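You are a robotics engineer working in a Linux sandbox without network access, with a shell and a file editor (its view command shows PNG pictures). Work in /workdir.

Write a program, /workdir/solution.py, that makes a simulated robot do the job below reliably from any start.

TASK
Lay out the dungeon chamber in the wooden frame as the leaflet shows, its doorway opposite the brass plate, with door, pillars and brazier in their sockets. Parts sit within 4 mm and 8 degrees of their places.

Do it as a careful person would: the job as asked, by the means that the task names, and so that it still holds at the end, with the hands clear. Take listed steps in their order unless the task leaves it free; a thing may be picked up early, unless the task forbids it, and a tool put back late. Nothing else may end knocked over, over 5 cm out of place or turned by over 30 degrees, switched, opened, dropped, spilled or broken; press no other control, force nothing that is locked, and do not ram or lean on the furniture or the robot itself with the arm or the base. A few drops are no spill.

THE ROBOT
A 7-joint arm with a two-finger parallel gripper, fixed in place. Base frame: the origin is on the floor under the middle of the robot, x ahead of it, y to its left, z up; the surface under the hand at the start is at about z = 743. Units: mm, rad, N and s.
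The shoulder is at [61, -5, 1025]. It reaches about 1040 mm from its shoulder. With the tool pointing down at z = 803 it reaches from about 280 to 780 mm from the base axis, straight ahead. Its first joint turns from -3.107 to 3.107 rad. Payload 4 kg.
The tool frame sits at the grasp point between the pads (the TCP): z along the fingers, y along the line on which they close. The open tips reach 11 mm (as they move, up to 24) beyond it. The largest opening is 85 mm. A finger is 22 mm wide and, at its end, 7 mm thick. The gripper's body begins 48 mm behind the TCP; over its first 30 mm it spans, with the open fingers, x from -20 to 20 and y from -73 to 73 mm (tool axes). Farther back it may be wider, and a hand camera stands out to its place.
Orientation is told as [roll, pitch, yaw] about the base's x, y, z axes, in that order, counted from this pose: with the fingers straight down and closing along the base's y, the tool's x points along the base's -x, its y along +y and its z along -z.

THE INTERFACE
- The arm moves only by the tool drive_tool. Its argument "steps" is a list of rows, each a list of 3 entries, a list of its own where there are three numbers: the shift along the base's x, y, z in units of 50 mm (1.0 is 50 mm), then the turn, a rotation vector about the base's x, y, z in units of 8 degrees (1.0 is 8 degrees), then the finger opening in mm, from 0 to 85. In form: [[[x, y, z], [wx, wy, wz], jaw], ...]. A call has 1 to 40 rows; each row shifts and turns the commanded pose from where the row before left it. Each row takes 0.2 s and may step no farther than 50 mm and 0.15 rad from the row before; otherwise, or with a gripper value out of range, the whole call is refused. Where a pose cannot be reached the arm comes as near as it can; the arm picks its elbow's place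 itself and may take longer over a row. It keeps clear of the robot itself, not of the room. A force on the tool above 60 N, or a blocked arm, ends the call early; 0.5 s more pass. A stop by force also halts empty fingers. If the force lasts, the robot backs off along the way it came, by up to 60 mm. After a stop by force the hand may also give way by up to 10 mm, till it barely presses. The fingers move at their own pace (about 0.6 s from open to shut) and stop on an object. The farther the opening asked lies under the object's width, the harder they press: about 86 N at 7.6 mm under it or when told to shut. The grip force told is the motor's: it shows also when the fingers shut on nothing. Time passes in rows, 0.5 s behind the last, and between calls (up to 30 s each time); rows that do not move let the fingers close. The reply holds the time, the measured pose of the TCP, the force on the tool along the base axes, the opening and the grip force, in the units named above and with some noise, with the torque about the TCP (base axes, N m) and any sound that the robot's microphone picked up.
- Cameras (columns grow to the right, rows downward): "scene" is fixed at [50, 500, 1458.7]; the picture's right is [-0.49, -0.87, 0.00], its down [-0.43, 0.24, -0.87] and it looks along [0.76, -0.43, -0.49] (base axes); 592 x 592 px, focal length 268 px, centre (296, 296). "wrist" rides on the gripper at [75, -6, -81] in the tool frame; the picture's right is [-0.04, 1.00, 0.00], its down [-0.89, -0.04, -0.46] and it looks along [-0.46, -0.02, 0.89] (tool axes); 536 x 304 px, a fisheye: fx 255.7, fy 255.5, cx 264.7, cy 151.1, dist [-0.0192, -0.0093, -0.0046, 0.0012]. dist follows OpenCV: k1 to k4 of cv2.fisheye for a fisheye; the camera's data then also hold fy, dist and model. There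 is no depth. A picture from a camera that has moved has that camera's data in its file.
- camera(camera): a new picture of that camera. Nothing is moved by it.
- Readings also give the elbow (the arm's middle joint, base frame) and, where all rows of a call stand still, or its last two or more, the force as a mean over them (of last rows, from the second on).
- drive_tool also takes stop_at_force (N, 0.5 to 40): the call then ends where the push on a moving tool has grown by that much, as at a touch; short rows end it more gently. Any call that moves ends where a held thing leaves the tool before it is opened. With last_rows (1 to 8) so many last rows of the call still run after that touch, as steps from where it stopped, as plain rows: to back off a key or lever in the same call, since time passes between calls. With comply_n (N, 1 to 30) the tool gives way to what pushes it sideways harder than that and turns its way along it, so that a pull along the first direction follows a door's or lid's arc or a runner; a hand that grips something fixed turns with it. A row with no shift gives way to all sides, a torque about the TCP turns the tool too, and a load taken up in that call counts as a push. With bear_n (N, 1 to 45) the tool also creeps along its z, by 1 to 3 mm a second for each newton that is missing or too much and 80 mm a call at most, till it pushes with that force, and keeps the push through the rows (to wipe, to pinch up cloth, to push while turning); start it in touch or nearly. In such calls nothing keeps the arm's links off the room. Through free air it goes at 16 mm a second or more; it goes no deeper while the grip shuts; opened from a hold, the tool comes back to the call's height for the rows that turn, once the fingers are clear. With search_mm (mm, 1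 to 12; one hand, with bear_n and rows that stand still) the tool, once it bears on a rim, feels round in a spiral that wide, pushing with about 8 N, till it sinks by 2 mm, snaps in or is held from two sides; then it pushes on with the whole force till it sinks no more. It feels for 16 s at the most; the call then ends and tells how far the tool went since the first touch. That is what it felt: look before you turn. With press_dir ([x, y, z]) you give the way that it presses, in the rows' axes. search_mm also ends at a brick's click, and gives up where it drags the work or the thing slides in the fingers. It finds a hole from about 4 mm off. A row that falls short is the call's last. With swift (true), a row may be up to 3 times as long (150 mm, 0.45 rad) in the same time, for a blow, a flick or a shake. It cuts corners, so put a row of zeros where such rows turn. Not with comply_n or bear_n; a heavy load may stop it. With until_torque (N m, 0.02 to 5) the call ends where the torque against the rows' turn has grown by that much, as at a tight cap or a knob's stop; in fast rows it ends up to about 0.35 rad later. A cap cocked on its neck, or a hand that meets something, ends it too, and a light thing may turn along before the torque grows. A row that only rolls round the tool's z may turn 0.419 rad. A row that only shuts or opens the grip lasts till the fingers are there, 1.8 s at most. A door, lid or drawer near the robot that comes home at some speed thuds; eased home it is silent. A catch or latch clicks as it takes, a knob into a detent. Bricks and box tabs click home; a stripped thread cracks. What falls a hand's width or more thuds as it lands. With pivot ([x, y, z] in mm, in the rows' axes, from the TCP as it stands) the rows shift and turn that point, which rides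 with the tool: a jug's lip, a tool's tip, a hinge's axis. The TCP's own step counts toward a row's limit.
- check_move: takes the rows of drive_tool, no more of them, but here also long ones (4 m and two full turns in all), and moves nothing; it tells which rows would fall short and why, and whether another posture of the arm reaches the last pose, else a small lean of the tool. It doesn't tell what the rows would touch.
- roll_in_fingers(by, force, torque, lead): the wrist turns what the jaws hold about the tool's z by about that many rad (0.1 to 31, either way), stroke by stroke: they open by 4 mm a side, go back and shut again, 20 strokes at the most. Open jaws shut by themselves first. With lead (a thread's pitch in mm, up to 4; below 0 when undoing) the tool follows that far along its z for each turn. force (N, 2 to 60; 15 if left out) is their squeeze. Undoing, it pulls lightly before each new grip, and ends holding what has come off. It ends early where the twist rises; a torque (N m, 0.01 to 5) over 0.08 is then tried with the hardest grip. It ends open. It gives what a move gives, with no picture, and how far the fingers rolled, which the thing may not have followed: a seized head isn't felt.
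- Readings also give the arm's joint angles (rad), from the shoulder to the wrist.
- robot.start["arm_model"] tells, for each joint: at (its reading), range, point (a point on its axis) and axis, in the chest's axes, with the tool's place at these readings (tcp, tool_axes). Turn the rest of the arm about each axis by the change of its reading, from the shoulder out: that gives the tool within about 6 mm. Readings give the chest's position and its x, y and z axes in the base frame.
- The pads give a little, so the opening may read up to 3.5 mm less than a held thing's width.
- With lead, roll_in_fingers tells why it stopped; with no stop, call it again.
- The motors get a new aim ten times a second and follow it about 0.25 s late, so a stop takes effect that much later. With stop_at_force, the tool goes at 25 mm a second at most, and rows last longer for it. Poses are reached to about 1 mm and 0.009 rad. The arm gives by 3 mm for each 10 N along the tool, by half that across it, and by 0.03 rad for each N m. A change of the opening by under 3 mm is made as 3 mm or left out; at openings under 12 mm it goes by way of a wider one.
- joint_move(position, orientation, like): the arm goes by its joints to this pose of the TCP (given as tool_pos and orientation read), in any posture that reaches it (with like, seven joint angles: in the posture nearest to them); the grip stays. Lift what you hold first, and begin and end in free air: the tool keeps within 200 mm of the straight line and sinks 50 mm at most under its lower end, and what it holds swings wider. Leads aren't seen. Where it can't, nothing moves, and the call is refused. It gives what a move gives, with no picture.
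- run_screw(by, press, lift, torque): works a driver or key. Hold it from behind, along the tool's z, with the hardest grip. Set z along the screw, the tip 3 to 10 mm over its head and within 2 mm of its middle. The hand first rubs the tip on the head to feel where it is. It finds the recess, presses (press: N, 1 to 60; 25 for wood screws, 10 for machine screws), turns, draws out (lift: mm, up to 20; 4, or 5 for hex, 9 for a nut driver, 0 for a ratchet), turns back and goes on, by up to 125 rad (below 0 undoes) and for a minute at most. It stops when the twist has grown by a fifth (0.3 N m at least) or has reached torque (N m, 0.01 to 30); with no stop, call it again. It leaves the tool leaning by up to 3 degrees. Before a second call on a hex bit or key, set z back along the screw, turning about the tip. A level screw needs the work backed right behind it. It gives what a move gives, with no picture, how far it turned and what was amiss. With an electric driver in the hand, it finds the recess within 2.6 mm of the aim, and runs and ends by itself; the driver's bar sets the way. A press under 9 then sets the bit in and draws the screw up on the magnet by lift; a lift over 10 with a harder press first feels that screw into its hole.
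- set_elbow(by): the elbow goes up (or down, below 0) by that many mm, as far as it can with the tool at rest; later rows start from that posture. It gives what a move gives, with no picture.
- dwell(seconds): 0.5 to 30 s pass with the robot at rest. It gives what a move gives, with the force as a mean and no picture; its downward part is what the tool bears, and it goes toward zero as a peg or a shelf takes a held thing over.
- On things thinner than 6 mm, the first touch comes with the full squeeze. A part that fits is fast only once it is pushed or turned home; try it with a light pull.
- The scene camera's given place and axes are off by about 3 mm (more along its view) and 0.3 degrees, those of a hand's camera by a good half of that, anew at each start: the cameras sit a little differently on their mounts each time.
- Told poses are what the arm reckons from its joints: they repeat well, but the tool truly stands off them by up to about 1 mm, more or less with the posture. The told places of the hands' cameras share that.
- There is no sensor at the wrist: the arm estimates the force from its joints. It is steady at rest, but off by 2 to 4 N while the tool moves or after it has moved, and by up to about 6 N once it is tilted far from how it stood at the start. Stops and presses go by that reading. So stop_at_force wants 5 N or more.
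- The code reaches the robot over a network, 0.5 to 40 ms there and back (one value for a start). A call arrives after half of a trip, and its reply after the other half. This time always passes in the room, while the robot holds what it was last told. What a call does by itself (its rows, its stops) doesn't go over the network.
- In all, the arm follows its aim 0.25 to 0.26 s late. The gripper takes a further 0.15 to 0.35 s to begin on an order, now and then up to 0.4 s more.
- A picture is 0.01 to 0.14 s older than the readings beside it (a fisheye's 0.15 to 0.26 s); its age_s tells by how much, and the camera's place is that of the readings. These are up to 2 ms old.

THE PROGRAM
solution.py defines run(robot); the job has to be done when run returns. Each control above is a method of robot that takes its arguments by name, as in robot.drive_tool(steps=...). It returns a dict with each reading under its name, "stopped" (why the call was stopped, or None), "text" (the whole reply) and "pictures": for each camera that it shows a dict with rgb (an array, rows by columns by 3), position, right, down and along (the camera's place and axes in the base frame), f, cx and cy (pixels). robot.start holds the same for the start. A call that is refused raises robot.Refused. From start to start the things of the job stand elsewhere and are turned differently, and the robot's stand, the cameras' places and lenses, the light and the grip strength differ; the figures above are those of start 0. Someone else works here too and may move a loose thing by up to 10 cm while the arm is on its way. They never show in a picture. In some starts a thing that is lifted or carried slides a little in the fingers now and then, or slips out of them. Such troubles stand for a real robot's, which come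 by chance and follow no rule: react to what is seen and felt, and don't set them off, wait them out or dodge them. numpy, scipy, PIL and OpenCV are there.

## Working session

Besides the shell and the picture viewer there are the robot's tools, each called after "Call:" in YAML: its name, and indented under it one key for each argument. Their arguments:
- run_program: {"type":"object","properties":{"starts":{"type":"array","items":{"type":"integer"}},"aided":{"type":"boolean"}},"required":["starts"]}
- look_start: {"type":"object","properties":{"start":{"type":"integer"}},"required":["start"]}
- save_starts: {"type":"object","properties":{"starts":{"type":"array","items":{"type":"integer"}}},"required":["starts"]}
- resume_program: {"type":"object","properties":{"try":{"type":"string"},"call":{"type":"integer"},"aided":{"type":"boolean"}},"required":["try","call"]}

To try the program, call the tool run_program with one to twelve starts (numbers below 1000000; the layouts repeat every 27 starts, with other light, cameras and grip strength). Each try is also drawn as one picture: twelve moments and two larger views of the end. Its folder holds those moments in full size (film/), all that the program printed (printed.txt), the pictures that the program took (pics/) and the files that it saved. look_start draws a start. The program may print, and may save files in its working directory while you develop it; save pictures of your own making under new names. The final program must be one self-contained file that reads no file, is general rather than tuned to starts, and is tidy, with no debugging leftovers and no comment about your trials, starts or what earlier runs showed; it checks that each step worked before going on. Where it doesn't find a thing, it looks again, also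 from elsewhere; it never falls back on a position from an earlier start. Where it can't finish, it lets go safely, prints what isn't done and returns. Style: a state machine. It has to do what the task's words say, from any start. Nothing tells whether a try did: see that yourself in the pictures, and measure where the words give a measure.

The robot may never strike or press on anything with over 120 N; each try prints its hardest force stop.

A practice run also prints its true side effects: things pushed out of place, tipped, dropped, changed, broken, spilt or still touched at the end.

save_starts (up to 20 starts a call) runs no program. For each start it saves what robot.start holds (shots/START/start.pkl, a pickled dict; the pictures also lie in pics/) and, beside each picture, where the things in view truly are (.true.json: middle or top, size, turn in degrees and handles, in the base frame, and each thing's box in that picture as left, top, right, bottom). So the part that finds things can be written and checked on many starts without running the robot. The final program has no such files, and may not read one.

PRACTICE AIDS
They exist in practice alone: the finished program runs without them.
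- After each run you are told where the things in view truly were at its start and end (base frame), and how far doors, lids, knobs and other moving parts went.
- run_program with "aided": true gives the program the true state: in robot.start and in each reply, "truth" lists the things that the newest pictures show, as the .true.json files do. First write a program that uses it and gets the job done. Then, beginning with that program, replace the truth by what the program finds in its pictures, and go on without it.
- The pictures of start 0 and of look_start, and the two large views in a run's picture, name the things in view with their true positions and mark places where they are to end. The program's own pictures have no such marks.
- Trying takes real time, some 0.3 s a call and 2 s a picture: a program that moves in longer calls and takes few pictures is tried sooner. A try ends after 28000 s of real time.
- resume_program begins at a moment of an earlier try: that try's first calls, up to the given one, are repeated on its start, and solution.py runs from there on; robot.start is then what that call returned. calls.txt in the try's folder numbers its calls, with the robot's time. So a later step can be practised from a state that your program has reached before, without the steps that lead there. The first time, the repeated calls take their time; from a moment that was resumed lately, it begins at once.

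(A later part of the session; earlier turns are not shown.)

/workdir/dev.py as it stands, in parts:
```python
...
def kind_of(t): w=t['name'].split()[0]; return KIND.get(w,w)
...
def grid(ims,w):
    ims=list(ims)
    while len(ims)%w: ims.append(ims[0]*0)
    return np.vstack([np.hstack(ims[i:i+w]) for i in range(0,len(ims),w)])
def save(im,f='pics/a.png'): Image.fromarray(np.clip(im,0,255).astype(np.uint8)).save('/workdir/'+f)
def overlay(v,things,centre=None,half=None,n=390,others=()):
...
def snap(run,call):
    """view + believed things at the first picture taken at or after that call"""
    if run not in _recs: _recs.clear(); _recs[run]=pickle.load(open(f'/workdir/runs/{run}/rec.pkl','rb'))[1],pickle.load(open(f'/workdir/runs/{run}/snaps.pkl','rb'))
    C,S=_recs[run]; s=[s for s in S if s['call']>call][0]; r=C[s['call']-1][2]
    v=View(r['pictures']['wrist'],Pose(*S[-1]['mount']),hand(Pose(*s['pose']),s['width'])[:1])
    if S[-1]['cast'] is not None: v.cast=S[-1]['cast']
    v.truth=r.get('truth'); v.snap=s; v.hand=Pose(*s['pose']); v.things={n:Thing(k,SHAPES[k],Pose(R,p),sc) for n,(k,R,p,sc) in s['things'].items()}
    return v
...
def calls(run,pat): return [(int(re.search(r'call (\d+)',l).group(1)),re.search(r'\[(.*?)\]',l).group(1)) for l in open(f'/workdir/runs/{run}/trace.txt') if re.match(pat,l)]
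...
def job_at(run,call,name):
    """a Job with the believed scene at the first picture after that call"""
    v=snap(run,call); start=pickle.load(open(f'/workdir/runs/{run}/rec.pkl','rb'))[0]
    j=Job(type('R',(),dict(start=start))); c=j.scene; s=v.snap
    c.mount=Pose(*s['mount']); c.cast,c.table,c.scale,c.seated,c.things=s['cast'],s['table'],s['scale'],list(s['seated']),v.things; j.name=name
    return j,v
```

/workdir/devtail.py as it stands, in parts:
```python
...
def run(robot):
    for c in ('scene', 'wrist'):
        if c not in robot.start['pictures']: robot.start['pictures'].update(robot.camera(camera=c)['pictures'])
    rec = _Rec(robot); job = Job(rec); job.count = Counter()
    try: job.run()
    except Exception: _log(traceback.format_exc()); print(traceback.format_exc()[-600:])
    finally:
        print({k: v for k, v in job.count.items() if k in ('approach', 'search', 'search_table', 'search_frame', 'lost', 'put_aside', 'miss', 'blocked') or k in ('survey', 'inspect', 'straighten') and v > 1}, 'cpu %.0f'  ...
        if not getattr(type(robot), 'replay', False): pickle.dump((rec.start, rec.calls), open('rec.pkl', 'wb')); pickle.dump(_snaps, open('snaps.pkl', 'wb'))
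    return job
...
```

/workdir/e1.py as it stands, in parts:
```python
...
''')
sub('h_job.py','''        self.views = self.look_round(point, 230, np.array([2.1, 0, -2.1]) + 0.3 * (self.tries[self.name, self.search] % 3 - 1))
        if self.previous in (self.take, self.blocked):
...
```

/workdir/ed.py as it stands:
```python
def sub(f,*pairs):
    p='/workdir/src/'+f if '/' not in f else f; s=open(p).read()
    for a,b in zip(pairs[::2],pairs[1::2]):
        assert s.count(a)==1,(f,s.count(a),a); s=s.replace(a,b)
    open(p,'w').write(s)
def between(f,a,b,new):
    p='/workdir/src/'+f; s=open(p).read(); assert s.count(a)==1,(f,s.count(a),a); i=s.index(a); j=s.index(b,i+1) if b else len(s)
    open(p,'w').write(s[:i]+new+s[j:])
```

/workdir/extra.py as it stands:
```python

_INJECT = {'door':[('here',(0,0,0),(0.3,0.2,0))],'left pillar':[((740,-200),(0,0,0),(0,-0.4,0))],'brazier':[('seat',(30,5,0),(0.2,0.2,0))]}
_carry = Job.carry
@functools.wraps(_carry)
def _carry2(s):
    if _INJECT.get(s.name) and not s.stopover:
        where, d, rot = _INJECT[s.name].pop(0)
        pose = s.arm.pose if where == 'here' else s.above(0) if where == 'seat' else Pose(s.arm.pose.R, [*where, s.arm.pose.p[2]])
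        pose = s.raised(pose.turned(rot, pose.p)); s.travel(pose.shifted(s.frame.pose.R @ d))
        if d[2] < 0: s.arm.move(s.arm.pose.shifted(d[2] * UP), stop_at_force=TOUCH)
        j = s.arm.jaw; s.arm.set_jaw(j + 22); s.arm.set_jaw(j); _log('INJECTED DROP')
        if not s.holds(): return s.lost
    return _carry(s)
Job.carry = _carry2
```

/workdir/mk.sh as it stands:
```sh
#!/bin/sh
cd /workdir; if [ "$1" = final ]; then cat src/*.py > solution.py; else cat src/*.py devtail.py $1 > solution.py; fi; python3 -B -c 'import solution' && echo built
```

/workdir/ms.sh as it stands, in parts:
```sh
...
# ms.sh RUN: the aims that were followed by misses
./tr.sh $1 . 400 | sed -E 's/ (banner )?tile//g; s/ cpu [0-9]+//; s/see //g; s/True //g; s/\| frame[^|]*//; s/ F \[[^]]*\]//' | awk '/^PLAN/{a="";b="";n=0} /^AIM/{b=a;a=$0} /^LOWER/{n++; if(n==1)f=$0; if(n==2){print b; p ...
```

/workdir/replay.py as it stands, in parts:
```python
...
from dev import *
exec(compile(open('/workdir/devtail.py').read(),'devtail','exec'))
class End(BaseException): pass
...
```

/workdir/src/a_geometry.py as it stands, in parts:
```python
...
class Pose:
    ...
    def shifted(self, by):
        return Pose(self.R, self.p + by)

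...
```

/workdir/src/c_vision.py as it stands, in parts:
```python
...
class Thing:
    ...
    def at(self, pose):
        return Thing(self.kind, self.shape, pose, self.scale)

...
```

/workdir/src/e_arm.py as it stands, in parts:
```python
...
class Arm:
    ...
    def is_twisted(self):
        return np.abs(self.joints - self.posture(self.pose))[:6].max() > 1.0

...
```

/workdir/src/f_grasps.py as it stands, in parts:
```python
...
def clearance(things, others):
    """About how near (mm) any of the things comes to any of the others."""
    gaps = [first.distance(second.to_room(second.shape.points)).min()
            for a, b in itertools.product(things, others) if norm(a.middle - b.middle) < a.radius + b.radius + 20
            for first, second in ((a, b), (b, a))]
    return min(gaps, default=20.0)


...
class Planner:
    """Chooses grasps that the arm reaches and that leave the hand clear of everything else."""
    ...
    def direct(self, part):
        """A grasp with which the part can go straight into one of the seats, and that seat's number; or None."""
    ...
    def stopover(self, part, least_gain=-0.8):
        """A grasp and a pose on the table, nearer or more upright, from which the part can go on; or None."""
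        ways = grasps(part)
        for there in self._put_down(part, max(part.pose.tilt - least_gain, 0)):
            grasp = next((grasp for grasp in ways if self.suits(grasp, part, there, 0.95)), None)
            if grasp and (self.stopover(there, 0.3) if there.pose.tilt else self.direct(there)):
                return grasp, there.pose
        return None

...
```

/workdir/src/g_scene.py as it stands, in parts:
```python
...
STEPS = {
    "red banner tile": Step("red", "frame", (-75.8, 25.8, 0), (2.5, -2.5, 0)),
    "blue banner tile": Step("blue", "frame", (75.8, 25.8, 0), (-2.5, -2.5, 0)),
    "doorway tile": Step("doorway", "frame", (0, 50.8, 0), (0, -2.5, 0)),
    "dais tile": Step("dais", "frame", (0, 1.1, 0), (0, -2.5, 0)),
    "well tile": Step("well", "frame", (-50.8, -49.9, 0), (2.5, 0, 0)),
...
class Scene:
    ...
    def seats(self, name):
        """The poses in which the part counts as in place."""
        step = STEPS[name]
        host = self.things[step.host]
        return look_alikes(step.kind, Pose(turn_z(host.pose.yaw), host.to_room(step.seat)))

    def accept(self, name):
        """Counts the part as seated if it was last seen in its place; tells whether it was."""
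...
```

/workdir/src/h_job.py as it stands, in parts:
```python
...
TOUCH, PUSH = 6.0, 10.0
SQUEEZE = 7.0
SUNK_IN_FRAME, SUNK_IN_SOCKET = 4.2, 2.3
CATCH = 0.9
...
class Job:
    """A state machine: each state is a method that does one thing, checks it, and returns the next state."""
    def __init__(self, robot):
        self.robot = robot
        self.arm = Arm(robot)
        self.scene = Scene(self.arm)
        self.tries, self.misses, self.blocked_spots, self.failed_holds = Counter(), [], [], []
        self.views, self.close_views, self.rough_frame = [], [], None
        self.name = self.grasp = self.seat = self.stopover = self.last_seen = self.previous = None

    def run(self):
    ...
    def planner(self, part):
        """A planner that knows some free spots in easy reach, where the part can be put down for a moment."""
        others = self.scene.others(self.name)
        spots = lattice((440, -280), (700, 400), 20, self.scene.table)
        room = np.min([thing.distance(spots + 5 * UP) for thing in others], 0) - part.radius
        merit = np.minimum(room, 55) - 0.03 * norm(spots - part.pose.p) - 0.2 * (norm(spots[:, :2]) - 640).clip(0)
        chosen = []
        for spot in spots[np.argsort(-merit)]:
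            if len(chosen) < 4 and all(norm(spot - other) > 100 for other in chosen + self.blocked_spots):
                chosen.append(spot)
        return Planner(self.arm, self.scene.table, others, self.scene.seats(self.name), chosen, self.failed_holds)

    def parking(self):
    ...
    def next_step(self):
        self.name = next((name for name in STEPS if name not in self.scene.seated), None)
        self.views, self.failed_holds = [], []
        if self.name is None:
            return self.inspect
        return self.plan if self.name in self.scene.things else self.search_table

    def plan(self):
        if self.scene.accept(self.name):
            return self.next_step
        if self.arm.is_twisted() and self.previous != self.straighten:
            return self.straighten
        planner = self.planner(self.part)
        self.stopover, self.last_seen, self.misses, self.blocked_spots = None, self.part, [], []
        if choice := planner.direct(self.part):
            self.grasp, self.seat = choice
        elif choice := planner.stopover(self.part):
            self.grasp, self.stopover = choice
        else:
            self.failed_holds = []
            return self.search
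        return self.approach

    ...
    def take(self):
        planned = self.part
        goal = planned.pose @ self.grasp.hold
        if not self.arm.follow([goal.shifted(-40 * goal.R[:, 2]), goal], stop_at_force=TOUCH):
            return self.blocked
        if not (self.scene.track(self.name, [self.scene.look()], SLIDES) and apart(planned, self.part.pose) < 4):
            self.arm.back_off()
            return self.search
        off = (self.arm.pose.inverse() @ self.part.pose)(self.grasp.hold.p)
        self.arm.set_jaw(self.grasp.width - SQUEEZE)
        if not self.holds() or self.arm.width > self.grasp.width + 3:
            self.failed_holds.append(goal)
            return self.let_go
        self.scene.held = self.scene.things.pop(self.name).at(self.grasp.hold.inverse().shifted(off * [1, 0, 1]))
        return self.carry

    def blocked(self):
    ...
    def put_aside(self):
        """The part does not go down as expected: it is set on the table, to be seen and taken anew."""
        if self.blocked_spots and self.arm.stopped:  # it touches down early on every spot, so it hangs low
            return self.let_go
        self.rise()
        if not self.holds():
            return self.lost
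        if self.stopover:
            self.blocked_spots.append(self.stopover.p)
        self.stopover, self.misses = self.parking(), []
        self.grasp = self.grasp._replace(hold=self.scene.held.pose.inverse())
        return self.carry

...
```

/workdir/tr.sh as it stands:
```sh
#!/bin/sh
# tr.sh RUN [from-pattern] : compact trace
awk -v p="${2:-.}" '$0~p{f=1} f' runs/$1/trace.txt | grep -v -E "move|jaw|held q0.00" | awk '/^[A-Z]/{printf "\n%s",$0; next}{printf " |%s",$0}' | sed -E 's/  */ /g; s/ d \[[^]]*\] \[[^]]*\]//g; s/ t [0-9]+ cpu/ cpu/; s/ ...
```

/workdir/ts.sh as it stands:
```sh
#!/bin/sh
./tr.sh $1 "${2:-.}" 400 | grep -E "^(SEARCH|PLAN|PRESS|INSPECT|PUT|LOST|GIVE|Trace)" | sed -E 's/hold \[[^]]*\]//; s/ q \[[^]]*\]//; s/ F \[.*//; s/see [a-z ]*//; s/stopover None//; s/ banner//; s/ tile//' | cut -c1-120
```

Call:
run_program:
  starts: [189,190,192,197]
  aided: true

```text
start 189: the program ran to its end; ended at 1781 s after 583 calls; force stops 0; side effects: none; picture: runs/033_start189/film.png
truly, at the start (base frame, mm): terrain frame middle [615.0, 48.0, 752.0], turned -89.0 degrees; red banner tile middle [476.0, 278.0, 764.0], turned -157.0 degrees; blue banner tile middle [551.0, -228.0, 764.0], turned -98.0 degrees; doorway tile middle [701.0, -165.0, 764.0], turned -77.0 degrees; dais tile middle [606.0, 390.0, 755.0], turned -28.0 degrees; well tile middle [588.0, -133.0, 764.0], turned -33.0 degrees; stair tile middle [747.0, 290.0, 764.0], turned -8.0 degrees; arched door middle [671.0, -271.0, 770.0], turned 22.0 degrees; stone pillar middle [699.0, -327.0, 769.0], turned -82.0 degrees; stone pillar middle [686.0, 346.0, 769.0], turned -110.0 degrees; brazier middle [665.0, 289.0, 764.0], turned -83.0 degrees
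truly, at the end (base frame, mm): terrain frame middle [615.0, 48.0, 752.0], turned -89.0 degrees; red banner tile middle [638.0, 118.0, 775.0], turned -89.0 degrees; blue banner tile middle [639.0, -23.0, 775.0], turned -89.0 degrees; doorway tile middle [662.0, 48.0, 775.0], turned -89.0 degrees; dais tile middle [616.0, 48.0, 766.0], turned 91.0 degrees; well tile middle [568.0, 94.0, 775.0], turned -89.0 degrees; stair tile middle [569.0, 0.0, 775.0], turned -90.0 degrees; arched door middle [675.0, 48.0, 785.0], turned -89.0 degrees; stone pillar middle [627.0, 106.0, 784.0], turned -89.0 degrees; stone pillar middle [628.0, -11.0, 784.0], turned 91.0 degrees; brazier middle [609.0, -13.0, 773.0], turned 24.0 degrees; leaflet middle [928.0, 151.0, 872.0], turned -95.0 degrees
Not done: brazier
{'straighten': 3, 'approach': 16, 'lost': 3, 'search': 30, 'search_table': 7} cpu 904

start 190: the program ran to its end; ended at 899 s after 407 calls; force stops 0; side effects: none; picture: runs/033_start190/film.png
truly, at the start (base frame, mm): terrain frame middle [611.0, 159.0, 745.0], turned -80.0 degrees; red banner tile middle [741.0, 382.0, 759.0], turned -47.0 degrees; blue banner tile middle [446.0, 290.0, 759.0], turned 1.0 degrees; doorway tile middle [536.0, -43.0, 759.0], turned -7.0 degrees; dais tile middle [501.0, 487.0, 749.0], turned -19.0 degrees; well tile middle [525.0, -125.0, 759.0], turned -178.0 degrees; stair tile middle [684.0, -34.0, 759.0], turned -95.0 degrees; arched door middle [620.0, 437.0, 766.0], turned -95.0 degrees; stone pillar middle [656.0, -175.0, 765.0], turned -79.0 degrees; stone pillar middle [613.0, -132.0, 765.0], turned -95.0 degrees; brazier middle [704.0, 536.0, 759.0], turned -87.0 degrees
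truly, at the end (base frame, mm): terrain frame middle [611.0, 159.0, 745.0], turned -80.0 degrees; red banner tile middle [624.0, 242.0, 772.0], turned -80.0 degrees; blue banner tile middle [651.0, 85.0, 772.0], turned -81.0 degrees; doorway tile middle [663.0, 169.0, 772.0], turned -80.0 degrees; dais tile middle [612.0, 160.0, 762.0], turned 100.0 degrees; well tile middle [549.0, 203.0, 772.0], turned -80.0 degrees; stair tile middle [567.0, 99.0, 772.0], turned -80.0 degrees; arched door middle [678.0, 171.0, 783.0], turned -81.0 degrees; stone pillar middle [636.0, 96.0, 782.0], turned -170.0 degrees; stone pillar middle [613.0, 228.0, 782.0], turned -80.0 degrees; brazier middle [612.0, 160.0, 794.0], turned 100.0 degrees; leaflet middle [942.0, 129.0, 865.0], turned -90.0 degrees
The chamber is laid out.
{'approach': 18, 'lost': 4, 'search': 6, 'search_table': 2, 'miss': 4} cpu 276

start 192: the program ran to its end; ended at 720 s after 370 calls; force stops 0; side effects: none; picture: runs/033_start192/film.png
truly, at the start (base frame, mm): terrain frame middle [625.0, 39.0, 751.0], turned -105.0 degrees; red banner tile middle [507.0, 208.0, 764.0], turned -174.0 degrees; blue banner tile middle [586.0, -222.0, 764.0], turned -84.0 degrees; doorway tile middle [715.0, -273.0, 764.0], turned -84.0 degrees; dais tile middle [614.0, 295.0, 754.0], turned 2.0 degrees; well tile middle [557.0, -323.0, 764.0], turned 19.0 degrees; stair tile middle [794.0, 201.0, 764.0], turned 17.0 degrees; arched door middle [824.0, 277.0, 770.0], turned -127.0 degrees; stone pillar middle [660.0, -334.0, 769.0], turned -90.0 degrees; stone pillar middle [629.0, -391.0, 769.0], turned -91.0 degrees; brazier middle [673.0, 192.0, 764.0], turned -119.0 degrees
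truly, at the end (base frame, mm): terrain frame middle [625.0, 39.0, 751.0], turned -105.0 degrees; red banner tile middle [669.0, 104.0, 776.0], turned -105.0 degrees; blue banner tile middle [630.0, -40.0, 776.0], turned -105.0 degrees; doorway tile middle [674.0, 26.0, 776.0], turned -105.0 degrees; dais tile middle [626.0, 38.0, 766.0], turned 75.0 degrees; well tile middle [591.0, 100.0, 776.0], turned -106.0 degrees; stair tile middle [563.0, 5.0, 776.0], turned -105.0 degrees; arched door middle [687.0, 23.0, 786.0], turned -105.0 degrees; stone pillar middle [655.0, 95.0, 785.0], turned -105.0 degrees; stone pillar middle [621.0, -25.0, 785.0], turned -15.0 degrees; brazier middle [626.0, 38.0, 796.0], turned -15.0 degrees; leaflet middle [935.0, -121.0, 879.0], turned -90.0 degrees
The chamber is laid out.
{'straighten': 2, 'approach': 19, 'lost': 3, 'search': 3} cpu 125

start 197: the program ran to its end; ended at 1543 s after 529 calls; force stops 0; side effects: none; picture: runs/033_start197/film.png
truly, at the start (base frame, mm): terrain frame middle [625.0, 89.0, 750.0], turned -79.0 degrees; red banner tile middle [743.0, 336.0, 763.0], turned -40.0 degrees; blue banner tile middle [531.0, -238.0, 763.0], turned -43.0 degrees; doorway tile middle [730.0, -146.0, 763.0], turned -94.0 degrees; dais tile middle [463.0, 401.0, 753.0], turned -13.0 degrees; well tile middle [440.0, 230.0, 763.0], turned -64.0 degrees; stair tile middle [433.0, -1.0, 763.0], turned -30.0 degrees; arched door middle [627.0, -102.0, 770.0], turned -74.0 degrees; stone pillar middle [573.0, 490.0, 769.0], turned -44.0 degrees; stone pillar middle [654.0, -173.0, 769.0], turned -118.0 degrees; brazier middle [587.0, 333.0, 763.0], turned -95.0 degrees; leaflet middle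 [935.0, 26.0, 871.0], turned -94.0 degrees
truly, at the end (base frame, mm): terrain frame middle [625.0, 89.0, 750.0], turned -79.0 degrees; red banner tile middle [637.0, 171.0, 776.0], turned -79.0 degrees; blue banner tile middle [667.0, 16.0, 776.0], turned -79.0 degrees; doorway tile middle [677.0, 99.0, 776.0], turned -79.0 degrees; dais tile middle [627.0, 89.0, 766.0], turned -79.0 degrees; well tile middle [564.0, 131.0, 776.0], turned -79.0 degrees; stair tile middle [584.0, 29.0, 776.0], turned -79.0 degrees; arched door middle [692.0, 102.0, 787.0], turned 101.0 degrees; stone pillar middle [652.0, 27.0, 786.0], turned -169.0 degrees; stone pillar middle [627.0, 155.0, 786.0], turned 11.0 degrees; brazier middle [623.0, 25.0, 773.0], turned -111.0 degrees; leaflet middle [935.0, 26.0, 871.0], turned -94.0 degrees
Not done: brazier
{'approach': 18, 'put_aside': 2, 'lost': 4, 'search': 19, 'search_table': 6} cpu 899
```

```bash
cd /workdir; for r in 189 197; do echo == $r; ./ts.sh 033_start$r 'LOST .brazier' | sed 's/\[brazier\] //' | cut -c1-100 | head -14; done; python3 - <<'EOF'
from dev import *
ims=[]
for R in ('033_start189','033_start197'):
    c=[c for c,n in calls(R,'SEARCH ') if n=='brazier'][0]
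    for k in range(3):
        v=snap(R,c); c=v.snap['call']; T=[t for t in v.truth if kind_of(t)=='brazier']
        ctr=np.array(T[0]['centre']) if T else ctr
        ims.append(overlay(v,[],centre=ctr,half=70))
    print(T)
save(grid(ims,3))
EOF
```

```text
== 189
LOST call 388 cpu 279
SEARCH call 388 cpu 279 | True q0.48 err [-0.4 0. 0.3] yaw 5.2 tilt 92/92
PLAN call 394 cpu 301 | cost 0.0 width 21.3   tilt 92
SEARCH call 394 cpu 315 | False q0.43 
SEARCH_TABLE call 400 cpu 333 | True q0.43 err [-0.4 -0.1 0.2] yaw 3.9 tilt 91/92
SEARCH call 415 cpu 361 | True q0.44 err [-0.6 -0.1 0.9] yaw 4.1 tilt 92/92
PLAN call 421 cpu 379 | cost 0.0 width 21.3   tilt 92
SEARCH call 421 cpu 393 | True q0.47 err [-0.4 -0.2 0.9] yaw 4.3 tilt 92/92
PLAN call 427 cpu 412 | cost 0.0 width 21.3   tilt 92
SEARCH call 427 cpu 426 | False q0.41 
SEARCH_TABLE call 433 cpu 444 | True q0.43 err [-0.2 -0.1 0.3] yaw 6.3 tilt 93/92
SEARCH call 448 cpu 474 | True q0.43 err [-0.4 0.1 0.1] yaw 5.3 tilt 91/92
PLAN call 454 cpu 493 | cost 0.0 width 21.3   tilt 91
PLAN call 456 cpu 493 | cost 0.0 width 21.3   tilt 91
== 197
LOST call 342 cpu 120
SEARCH call 342 cpu 120 | False q0.43 
SEARCH_TABLE call 348 cpu 145 | True q0.40 err [ 0.2 -0.5 1.7] yaw -0.7 tilt 86/84
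SEARCH call 363 cpu 181 | True q0.44 err [ 0.3 -1. 1.8] yaw 0.5 tilt 88/84
PLAN call 369 cpu 204 | cost 0.0 width 24.0   tilt 88
SEARCH call 369 cpu 227 | False q0.44 
SEARCH_TABLE call 375 cpu 249 | True q0.42 err [ 0.4 -0.4 2.7] yaw -0.6 tilt 88/84
SEARCH call 390 cpu 283 | True q0.47 err [ 0.6 -0.1 2.3] yaw -0.0 tilt 85/84
PLAN call 396 cpu 307 | cost 0.0 width 24.0   tilt 85
SEARCH call 396 cpu 331 | True q0.52 err [ 0.3 -0.9 1.5] yaw -0.3 tilt 85/84
PLAN call 402 cpu 352 | cost 0.0 width 24.0   tilt 85
SEARCH call 402 cpu 375 | False q0.43 
SEARCH_TABLE call 408 cpu 397 | True q0.42 err [ 0.3 -0.3 2.6] yaw -0.4 tilt 88/84
SEARCH call 423 cpu 431 | True q0.42 err [ 0.5 -0.1 1.9] yaw -2.4 tilt 88/84
[{'name': 'brazier', 'centre': [609.0, -13.0, 773.0], 'size': [21.0, 21.0, 42.0], 'yaw': 24.0, 'tilt': 92, 'foot_top_z': [758.0, 788.0]}]
[{'name': 'brazier', 'centre': [623.0, 25.0, 773.0], 'size': [24.0, 24.0, 47.0], 'yaw': -111.0, 'tilt': 84, 'foot_top_z': [759.0, 788.0]}]
```

View /workdir/pics/a.png

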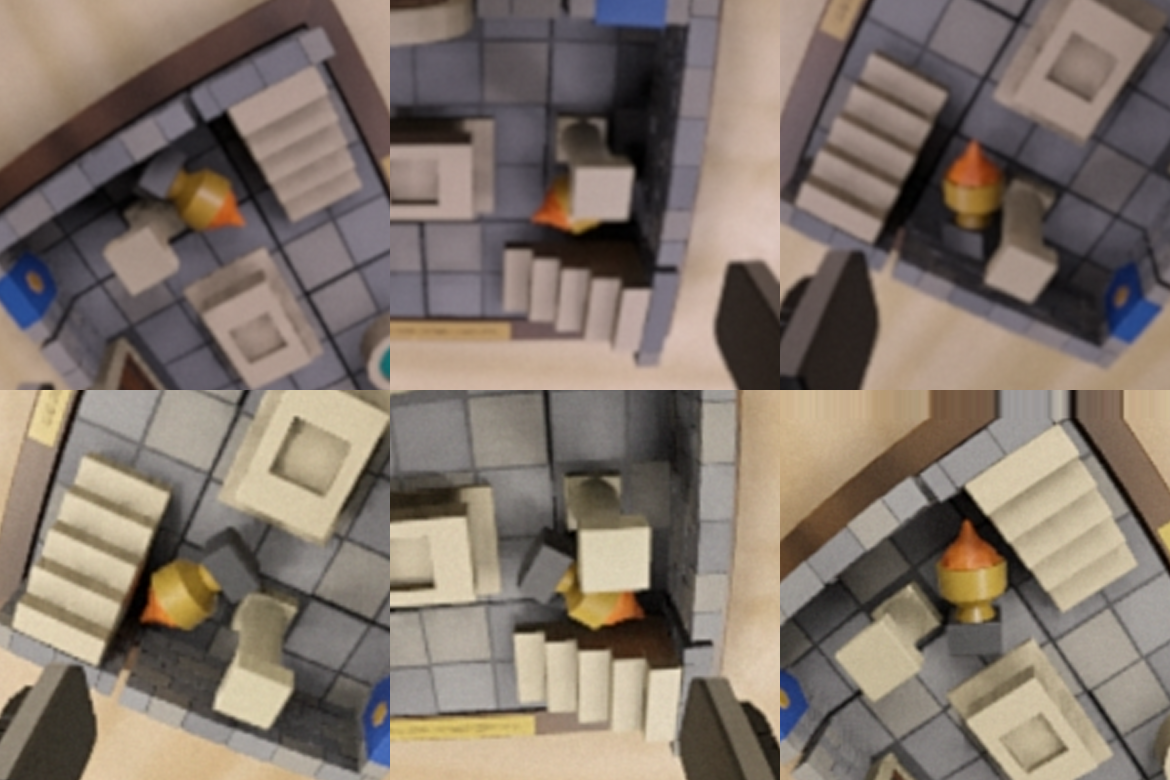

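```bash
cd /workdir && python3 - <<'EOF'
from ed import *
sub('h_job.py',
'''        self.views, self.close_views, self.rough_frame = [], [], None
''','''        self.views, self.close_views, self.rough_frame = [], [], None
        self.to_clear = []  # parts that must go to a free spot before the steps go on, the last of them first
''',
'''        self.name = next((name for name in STEPS if name not in self.scene.seated), None)
''','''        self.name = next((name for name in self.to_clear[::-1] + list(STEPS) if name not in self.scene.seated), None)
''',
'''        if self.scene.accept(self.name):
            return self.next_step
        if self.arm.is_twisted()''','''        bound_for_seat = self.name not in self.to_clear
        if bound_for_seat and self.scene.accept(self.name):
            return self.next_step
        if self.arm.is_twisted()''',
'''        if choice := planner.direct(self.part):
''','''        if bound_for_seat and (choice := planner.direct(self.part)):
''',
'''            self.failed_holds = []
            return self.search
        return self.approach
''','''            return self.make_room
        return self.approach

    def make_room(self):
        """No grasp fits. If a second look has not helped, a neighbour that bears nothing is cleared away first."""
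        staying = [STEPS[name].host for name in self.scene.seated] + self.to_clear + [self.name]
        near = [name for name in STEPS if name in self.scene.things and name not in staying
                and clearance([self.part], [self.scene.things[name]]) < FINGER_ROOM]
        if not near or self.tries[self.name, self.make_room] == 1:
            self.failed_holds, self.to_clear = [], []
            return self.search
        self.to_clear += [name for name in (self.name, near[-1]) if name not in self.to_clear]
        self.scene.seated = [name for name in self.scene.seated if name not in self.to_clear]
        return self.next_step
''',
'SQUEEZE = 7.0\n','SQUEEZE, FINGER_ROOM = 7.0, 19.0\n',
'''.shifted(off * [1, 0, 1]))
''','''.shifted(off * [1, 0, 1]))
        self.to_clear = [name for name in self.to_clear if name != self.name]
''',
'''        if self.stopover:
            return self.plan
        return self.next_step if self.scene.accept(self.name) else self.search
''','''        return self.next_step if self.stopover or self.scene.accept(self.name) else self.search
''')
sub('/workdir/devtail.py',"'miss', 'blocked')","'miss', 'blocked', 'make_room')")
EOF
cat > t20.py <<'EOF'
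from dev import *
np.set_printoptions(precision=1,suppress=True)
for R,c in (('033_start189',394),('033_start197',396)):
    j,v=job_at(R,c,'brazier'); p=j.part
    near=[(n,round(float(clearance([p],[j.scene.things[n]])),1)) for n in STEPS if n!='brazier']; print([x for x in near if x[1]<19])
    for n in ('right pillar','stair tile'):
        j.name=n; ch=j.planner(j.part).stopover(j.part); print(' remove',n,ch and (ch[0].cost,ch[1].p))
        j.scene.things.pop(n); j.scene.seated.remove(n); j.name='brazier'; t=time.time(); ch=j.planner(p).stopover(p); print('   brazier',ch and (ch[0].cost,ch[0].width,ch[1].p,np.degrees(ch[1].tilt)),'%.0f s'%(time.time()-t))
EOF
python3 t20.py
```

```text
[('blue banner tile', 0.5), ('doorway tile', 17.0), ('dais tile', 4.1), ('stair tile', 5.4), ('right pillar', 0.3)]
 remove right pillar (np.float64(0.0), array([ 620. , -160. ,  742.4]))
   brazier None 13 s
 remove stair tile None
   brazier (np.float64(13.75), np.float64(21.3459918616455), array([ 638.7, -129.5,  750.6]), np.float64(83.52902379076558)) 11 s
[('blue banner tile', 0.5), ('doorway tile', 16.5), ('dais tile', 0.5), ('stair tile', 2.1), ('right pillar', 4.1)]
 remove right pillar (np.float64(0.0), array([ 620. , -140. ,  740.5]))
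   brazier (np.float64(17.05), np.float64(18.884899135804787), array([468.7,  42.5, 749.8]), np.float64(83.52902379076558)) 6 s
 remove stair tile None
   brazier (np.float64(3.55), np.float64(24.025788344996087), array([468.7,  42.5, 749.8]), np.float64(83.52902379076558)) 5 s
```

```bash
cd /workdir && python3 - <<'EOF'
from ed import *
sub('h_job.py',
'''        bound_for_seat = self.name not in self.to_clear
        if bound_for_seat and self.scene.accept(self.name):
''','''        if self.name not in self.to_clear and self.scene.accept(self.name):
''',
'''        if bound_for_seat and (choice := planner.direct(self.part)):
''','''        if choice := planner.direct(self.part):
''',
'''        return Planner(self.arm, self.scene.table, others, self.scene.seats(self.name), chosen, self.failed_holds)
''','''        seats = [] if self.name in self.to_clear else self.scene.seats(self.name)
        return Planner(self.arm, self.scene.table, others, seats, chosen, self.failed_holds)
''')
sub('f_grasps.py','''if there.pose.tilt else self.direct(there)):''','''if there.pose.tilt else not self.seats or self.direct(there)):''')
EOF
sed -i 's/j.name=n; ch=/j.name=n; j.to_clear=["brazier",n]; ch=/' t20.py; python3 t20.py | cut -c1-110
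python3 mkres.py 033_start189 'brazier' >/dev/null; cp extra.py extra189.py; python3 mkres.py 033_start197 'brazier'; cp extra.py extra197.py
for r in 189 197; do cat >> extra$r.py <<'EOF'
_sv = Job.survey
def survey(s):
    _sv(s); s.name = 'brazier'; s.last_seen = s.scene.things.pop(s.name).at(s.scene.seats(s.name)[0]); return s.search
Job.survey = survey
EOF
done; ./mk.sh extra189.py
```

```text
[('blue banner tile', 0.5), ('doorway tile', 17.0), ('dais tile', 4.1), ('stair tile', 5.4), ('right pillar', 
 remove right pillar (np.float64(0.0), array([ 620. , -160. ,  742.4]))
   brazier None 13 s
 remove stair tile (np.float64(10.0), array([ 580. , -180. ,  742.4]))
   brazier (np.float64(13.75), np.float64(21.3459918616455), array([ 638.7, -129.5,  750.6]), np.float64(83.52
[('blue banner tile', 0.5), ('doorway tile', 16.5), ('dais tile', 0.5), ('stair tile', 2.1), ('right pillar', 
 remove right pillar (np.float64(0.0), array([ 620. , -140. ,  740.5]))
   brazier (np.float64(17.05), np.float64(18.884899135804787), array([468.7,  42.5, 749.8]), np.float64(83.529
 remove stair tile (np.float64(10.0), array([ 600. , -200. ,  740.5]))
   brazier (np.float64(3.55), np.float64(24.025788344996087), array([468.7,  42.5, 749.8]), np.float64(83.5290
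built
resume 033_start197 at call 332
built
```

Call:
resume_program:
  try: "033_start189"
  call: 388
  aided: true

```text
start 189: the program ran to its end; ended at 1691 s after 317 calls; force stops 0; side effects: none; picture: runs/034_start189/film.png
truly, at the start (base frame, mm): terrain frame middle [615.0, 48.0, 752.0], turned -89.0 degrees; red banner tile middle [476.0, 278.0, 764.0], turned -157.0 degrees; blue banner tile middle [551.0, -228.0, 764.0], turned -98.0 degrees; doorway tile middle [701.0, -165.0, 764.0], turned -77.0 degrees; dais tile middle [606.0, 390.0, 755.0], turned -28.0 degrees; well tile middle [588.0, -133.0, 764.0], turned -33.0 degrees; stair tile middle [747.0, 290.0, 764.0], turned -8.0 degrees; arched door middle [671.0, -271.0, 770.0], turned 22.0 degrees; stone pillar middle [699.0, -327.0, 769.0], turned -82.0 degrees; stone pillar middle [686.0, 346.0, 769.0], turned -110.0 degrees; brazier middle [665.0, 289.0, 764.0], turned -83.0 degrees
truly, at the end (base frame, mm): terrain frame middle [615.0, 48.0, 752.0], turned -89.0 degrees; red banner tile middle [638.0, 118.0, 775.0], turned -89.0 degrees; blue banner tile middle [639.0, -21.0, 775.0], turned -89.0 degrees; doorway tile middle [662.0, 49.0, 775.0], turned -89.0 degrees; dais tile middle [616.0, 48.0, 766.0], turned -89.0 degrees; well tile middle [567.0, 94.0, 775.0], turned -89.0 degrees; stair tile middle [569.0, 1.0, 775.0], turned -89.0 degrees; arched door middle [675.0, 50.0, 785.0], turned -90.0 degrees; stone pillar middle [627.0, 106.0, 784.0], turned -89.0 degrees; stone pillar middle [628.0, -10.0, 784.0], turned 0.0 degrees; brazier middle [616.0, 49.0, 795.0], turned -90.0 degrees; leaflet middle [928.0, 151.0, 872.0], turned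 -95.0 degrees
The chamber is laid out.
{'search': 9, 'make_room': 6, 'approach': 17, 'lost': 5, 'search_table': 1, 'miss': 1} cpu 327
```

```bash
cd /workdir; ./tr.sh 034_start189 . 500 | grep -E "^(SEARCH|PLAN|LOST|MAKE)" | sed -E 's/hold \[[^]]*\]//; s/ q \[[^]]*\]//; s/ cpu [0-9]+//; s/ (banner )?tile//g; s/ err \[[^]]*\] yaw [-0-9.]+//g; s/see //g; s/ width [0-9.]+//; s/stopover//' | cut -c1-120; ./mk.sh extra197.py
```

```text
SEARCH [brazier] call 1 | brazier True q0.45 tilt 90/92
PLAN [brazier] call 7
MAKE_ROOM [brazier] call 7
SEARCH [brazier] call 7 | brazier True q0.46 tilt 92/92
PLAN [brazier] call 13
MAKE_ROOM [brazier] call 13
PLAN [right pillar] call 13 | cost 0.0   [ 620. -160. 742.4] tilt 0
PLAN [brazier] call 28 | cost 0.0   None tilt 92
MAKE_ROOM [brazier] call 28
PLAN [stair] call 28 | cost 10.0   [ 500. -260. 742.4] tilt 0
PLAN [brazier] call 44 | cost 10.0   None tilt 92
MAKE_ROOM [brazier] call 44
PLAN [dais] call 44 | cost 0.0   [560. 280. 742.4] tilt 0
LOST [dais] call 54
SEARCH [dais] call 55 | dais True q0.71 tilt 0/0
PLAN [dais] call 61 | cost 0.0   None tilt 0
PLAN [brazier] call 80 | cost 0.0   None tilt 92
MAKE_ROOM [brazier] call 80
PLAN [dais] call 80 | cost 0.0   [560. 280. 742.4] tilt 0
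PLAN [brazier] call 96 | cost 0.0   None tilt 92
MAKE_ROOM [brazier] call 96
PLAN [blue] call 96 | cost 0.0   [ 640. -280. 742.4] tilt 0
PLAN [brazier] call 112 | cost 7.2   [450.6 -58.6 750.6] tilt 92
SEARCH [brazier] call 115 | brazier True q0.56 tilt 83/84 | right pillar True q0.67 tilt 0/0
PLAN [brazier] call 121 | cost 32.2   [440. -40. 742.4] tilt 83
LOST [brazier] call 127
SEARCH [brazier] call 127 | brazier True q0.53 tilt 82/84 | right pillar True q0.56 tilt 0/0
PLAN [brazier] call 133 | cost 7.0   [422.3 -52.2 750.6] tilt 82
LOST [brazier] call 142
SEARCH [brazier] call 143 | brazier True q0.62 tilt 84/84
PLAN [brazier] call 149 | cost 30.2   [440. -40. 742.4] tilt 84
PLAN [blue] call 164 | cost 0.0   None tilt 0
LOST [blue] call 171
SEARCH [blue] call 171 | blue True q0.66 tilt 0/0 | stair True q0.72 tilt 0/0
PLAN [blue] call 177 | cost 0.0   None tilt 0
PLAN [dais] call 196 | cost 0.0   None tilt 0
LOST [dais] call 204
SEARCH [dais] call 204 | dais False q0.44 
SEARCH_TABLE [dais] call 210 | dais True q0.42 tilt 5/5
SEARCH [dais] call 225 | dais True q0.49 tilt 5/5
PLAN [dais] call 231 | cost 0.0   None tilt 5
PLAN [stair] call 250 | cost 0.0   None tilt 0
PLAN [right pillar] call 268 | cost 0.0   None tilt 0
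PLAN [brazier] call 286 | cost 0.0   None tilt 0
built
```

Call:
resume_program:
  try: "033_start197"
  call: 342
  aided: true

```text
start 197: the program ran to its end; ended at 1083 s after 148 calls; force stops 0; side effects: none; picture: runs/035_start197/film.png
truly, at the start (base frame, mm): terrain frame middle [625.0, 89.0, 750.0], turned -79.0 degrees; red banner tile middle [743.0, 336.0, 763.0], turned -40.0 degrees; blue banner tile middle [531.0, -238.0, 763.0], turned -43.0 degrees; doorway tile middle [730.0, -146.0, 763.0], turned -94.0 degrees; dais tile middle [463.0, 401.0, 753.0], turned -13.0 degrees; well tile middle [440.0, 230.0, 763.0], turned -64.0 degrees; stair tile middle [433.0, -1.0, 763.0], turned -30.0 degrees; arched door middle [627.0, -102.0, 770.0], turned -74.0 degrees; stone pillar middle [573.0, 490.0, 769.0], turned -44.0 degrees; stone pillar middle [654.0, -173.0, 769.0], turned -118.0 degrees; brazier middle [587.0, 333.0, 763.0], turned -95.0 degrees; leaflet middle [935.0, 26.0, 871.0], turned -94.0 degrees
truly, at the end (base frame, mm): terrain frame middle [625.0, 89.0, 750.0], turned -79.0 degrees; red banner tile middle [637.0, 171.0, 776.0], turned -79.0 degrees; blue banner tile middle [667.0, 16.0, 776.0], turned -79.0 degrees; doorway tile middle [677.0, 99.0, 776.0], turned -79.0 degrees; dais tile middle [627.0, 89.0, 766.0], turned -79.0 degrees; well tile middle [564.0, 131.0, 776.0], turned -79.0 degrees; stair tile middle [584.0, 29.0, 776.0], turned -79.0 degrees; arched door middle [692.0, 102.0, 787.0], turned 101.0 degrees; stone pillar middle [651.0, 27.0, 786.0], turned 101.0 degrees; stone pillar middle [627.0, 155.0, 786.0], turned 11.0 degrees; brazier middle [627.0, 89.0, 798.0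], turned -81.0 degrees; leaflet middle [935.0, 26.0, 871.0], turned -94.0 degrees
The chamber is laid out.
{'search': 4, 'search_table': 2, 'make_room': 2, 'approach': 5} cpu 241
```

```bash
cd /workdir && cp -r src bak/src_035 && cat mk.sh && wc -l src/* && ./mk.sh && awk 'length>120' solution.py | head
```

```text
#!/bin/sh
cd /workdir; if [ "$1" = final ]; then cat src/*.py > solution.py; else cat src/*.py devtail.py $1 > solution.py; fi; python3 -B -c 'import solution' && echo built
  237 src/a_geometry.py
  126 src/b_shapes.py
  244 src/c_vision.py
  187 src/d_search.py
  145 src/e_arm.py
  149 src/f_grasps.py
  253 src/g_scene.py
  425 src/h_job.py
 1766 total
built
            if x.get('stopped') and 'as much as was asked' not in str(x['stopped']) or 'out of reach' in x.get('text', ''): _log('   !! stop', len(s.calls), x['stopped'], 'OUT OF REACH' * ('out of reach' in x['text']))
    return 'err %s yaw %.1f tilt %.0f/%s' % (mid - t['centre'], np.degrees(wrap((th.pose.yaw - np.radians(t['yaw'])) * n) / n), np.degrees(th.pose.tilt), t['tilt'])
    d = '' if b is None or t is None else 'd %s %s' % (s.arm.pose.R.T @ (t.pose.p - b.pose.p), np.degrees(s.arm.pose.R.T @ turn_vector(t.pose.R @ b.pose.R.T)))
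    if 'stop_at_force' in k or not r: _log('     move', k.get('stop_at_force', ''), r, 'stopped' * s.stopped, 'off', s.pose.p - poses[-1].p, 'F', s.force)
        _log('%s [%s] call %d t %.0f cpu %.0f' % (name.upper(), s.name, len(s.robot.calls), s.robot.clock, _time.process_time())); s.count[name] += 1
            _log('     cost %.1f width %.1f' % (s.grasp.cost, s.grasp.width), 'hold', s.grasp.hold.p, 'stopover', s.stopover and s.stopover.p, 'q', s.arm.posture(s.part.pose @ s.grasp.hold), 'tilt %.0f' % np.degrees(s.part.pose.tilt))
            T = s.robot.start.get('truth'); L = s.scene.things.get('leaflet'); _log('     scale %.3f' % s.scene.scale, T and '%.3f' % (T[0]['size'][0] / 232.8 / s.scene.scale), 'mount', s.scene.mount.p, 1000 * turn_vector(s.scene.mount.R), 'leaflet', L and L.middle, L and '%.0f' % np.degrees(L.pose.yaw))
        if name in ('lower', 'press', 'close_up') and s.scene.held: _log('     offset', s.offset(), 'F', s.arm.force, 'misses', *s.misses[-1:])
        print({k: v for k, v in job.count.items() if k in ('approach', 'search', 'search_table', 'search_frame', 'lost', 'put_aside', 'miss', 'blocked', 'make_room') or k in ('survey', 'inspect', 'straighten') and v > 1}, 'cpu %.0f' % _time.process_time()); open('trace.txt', 'w').write('\n'.join(_L) + '\n')
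        if not getattr(type(robot), 'replay', False): pickle.dump((rec.start, rec.calls), open('rec.pkl', 'wb')); pickle.dump(_snaps, open('snaps.pkl', 'wb'))
```

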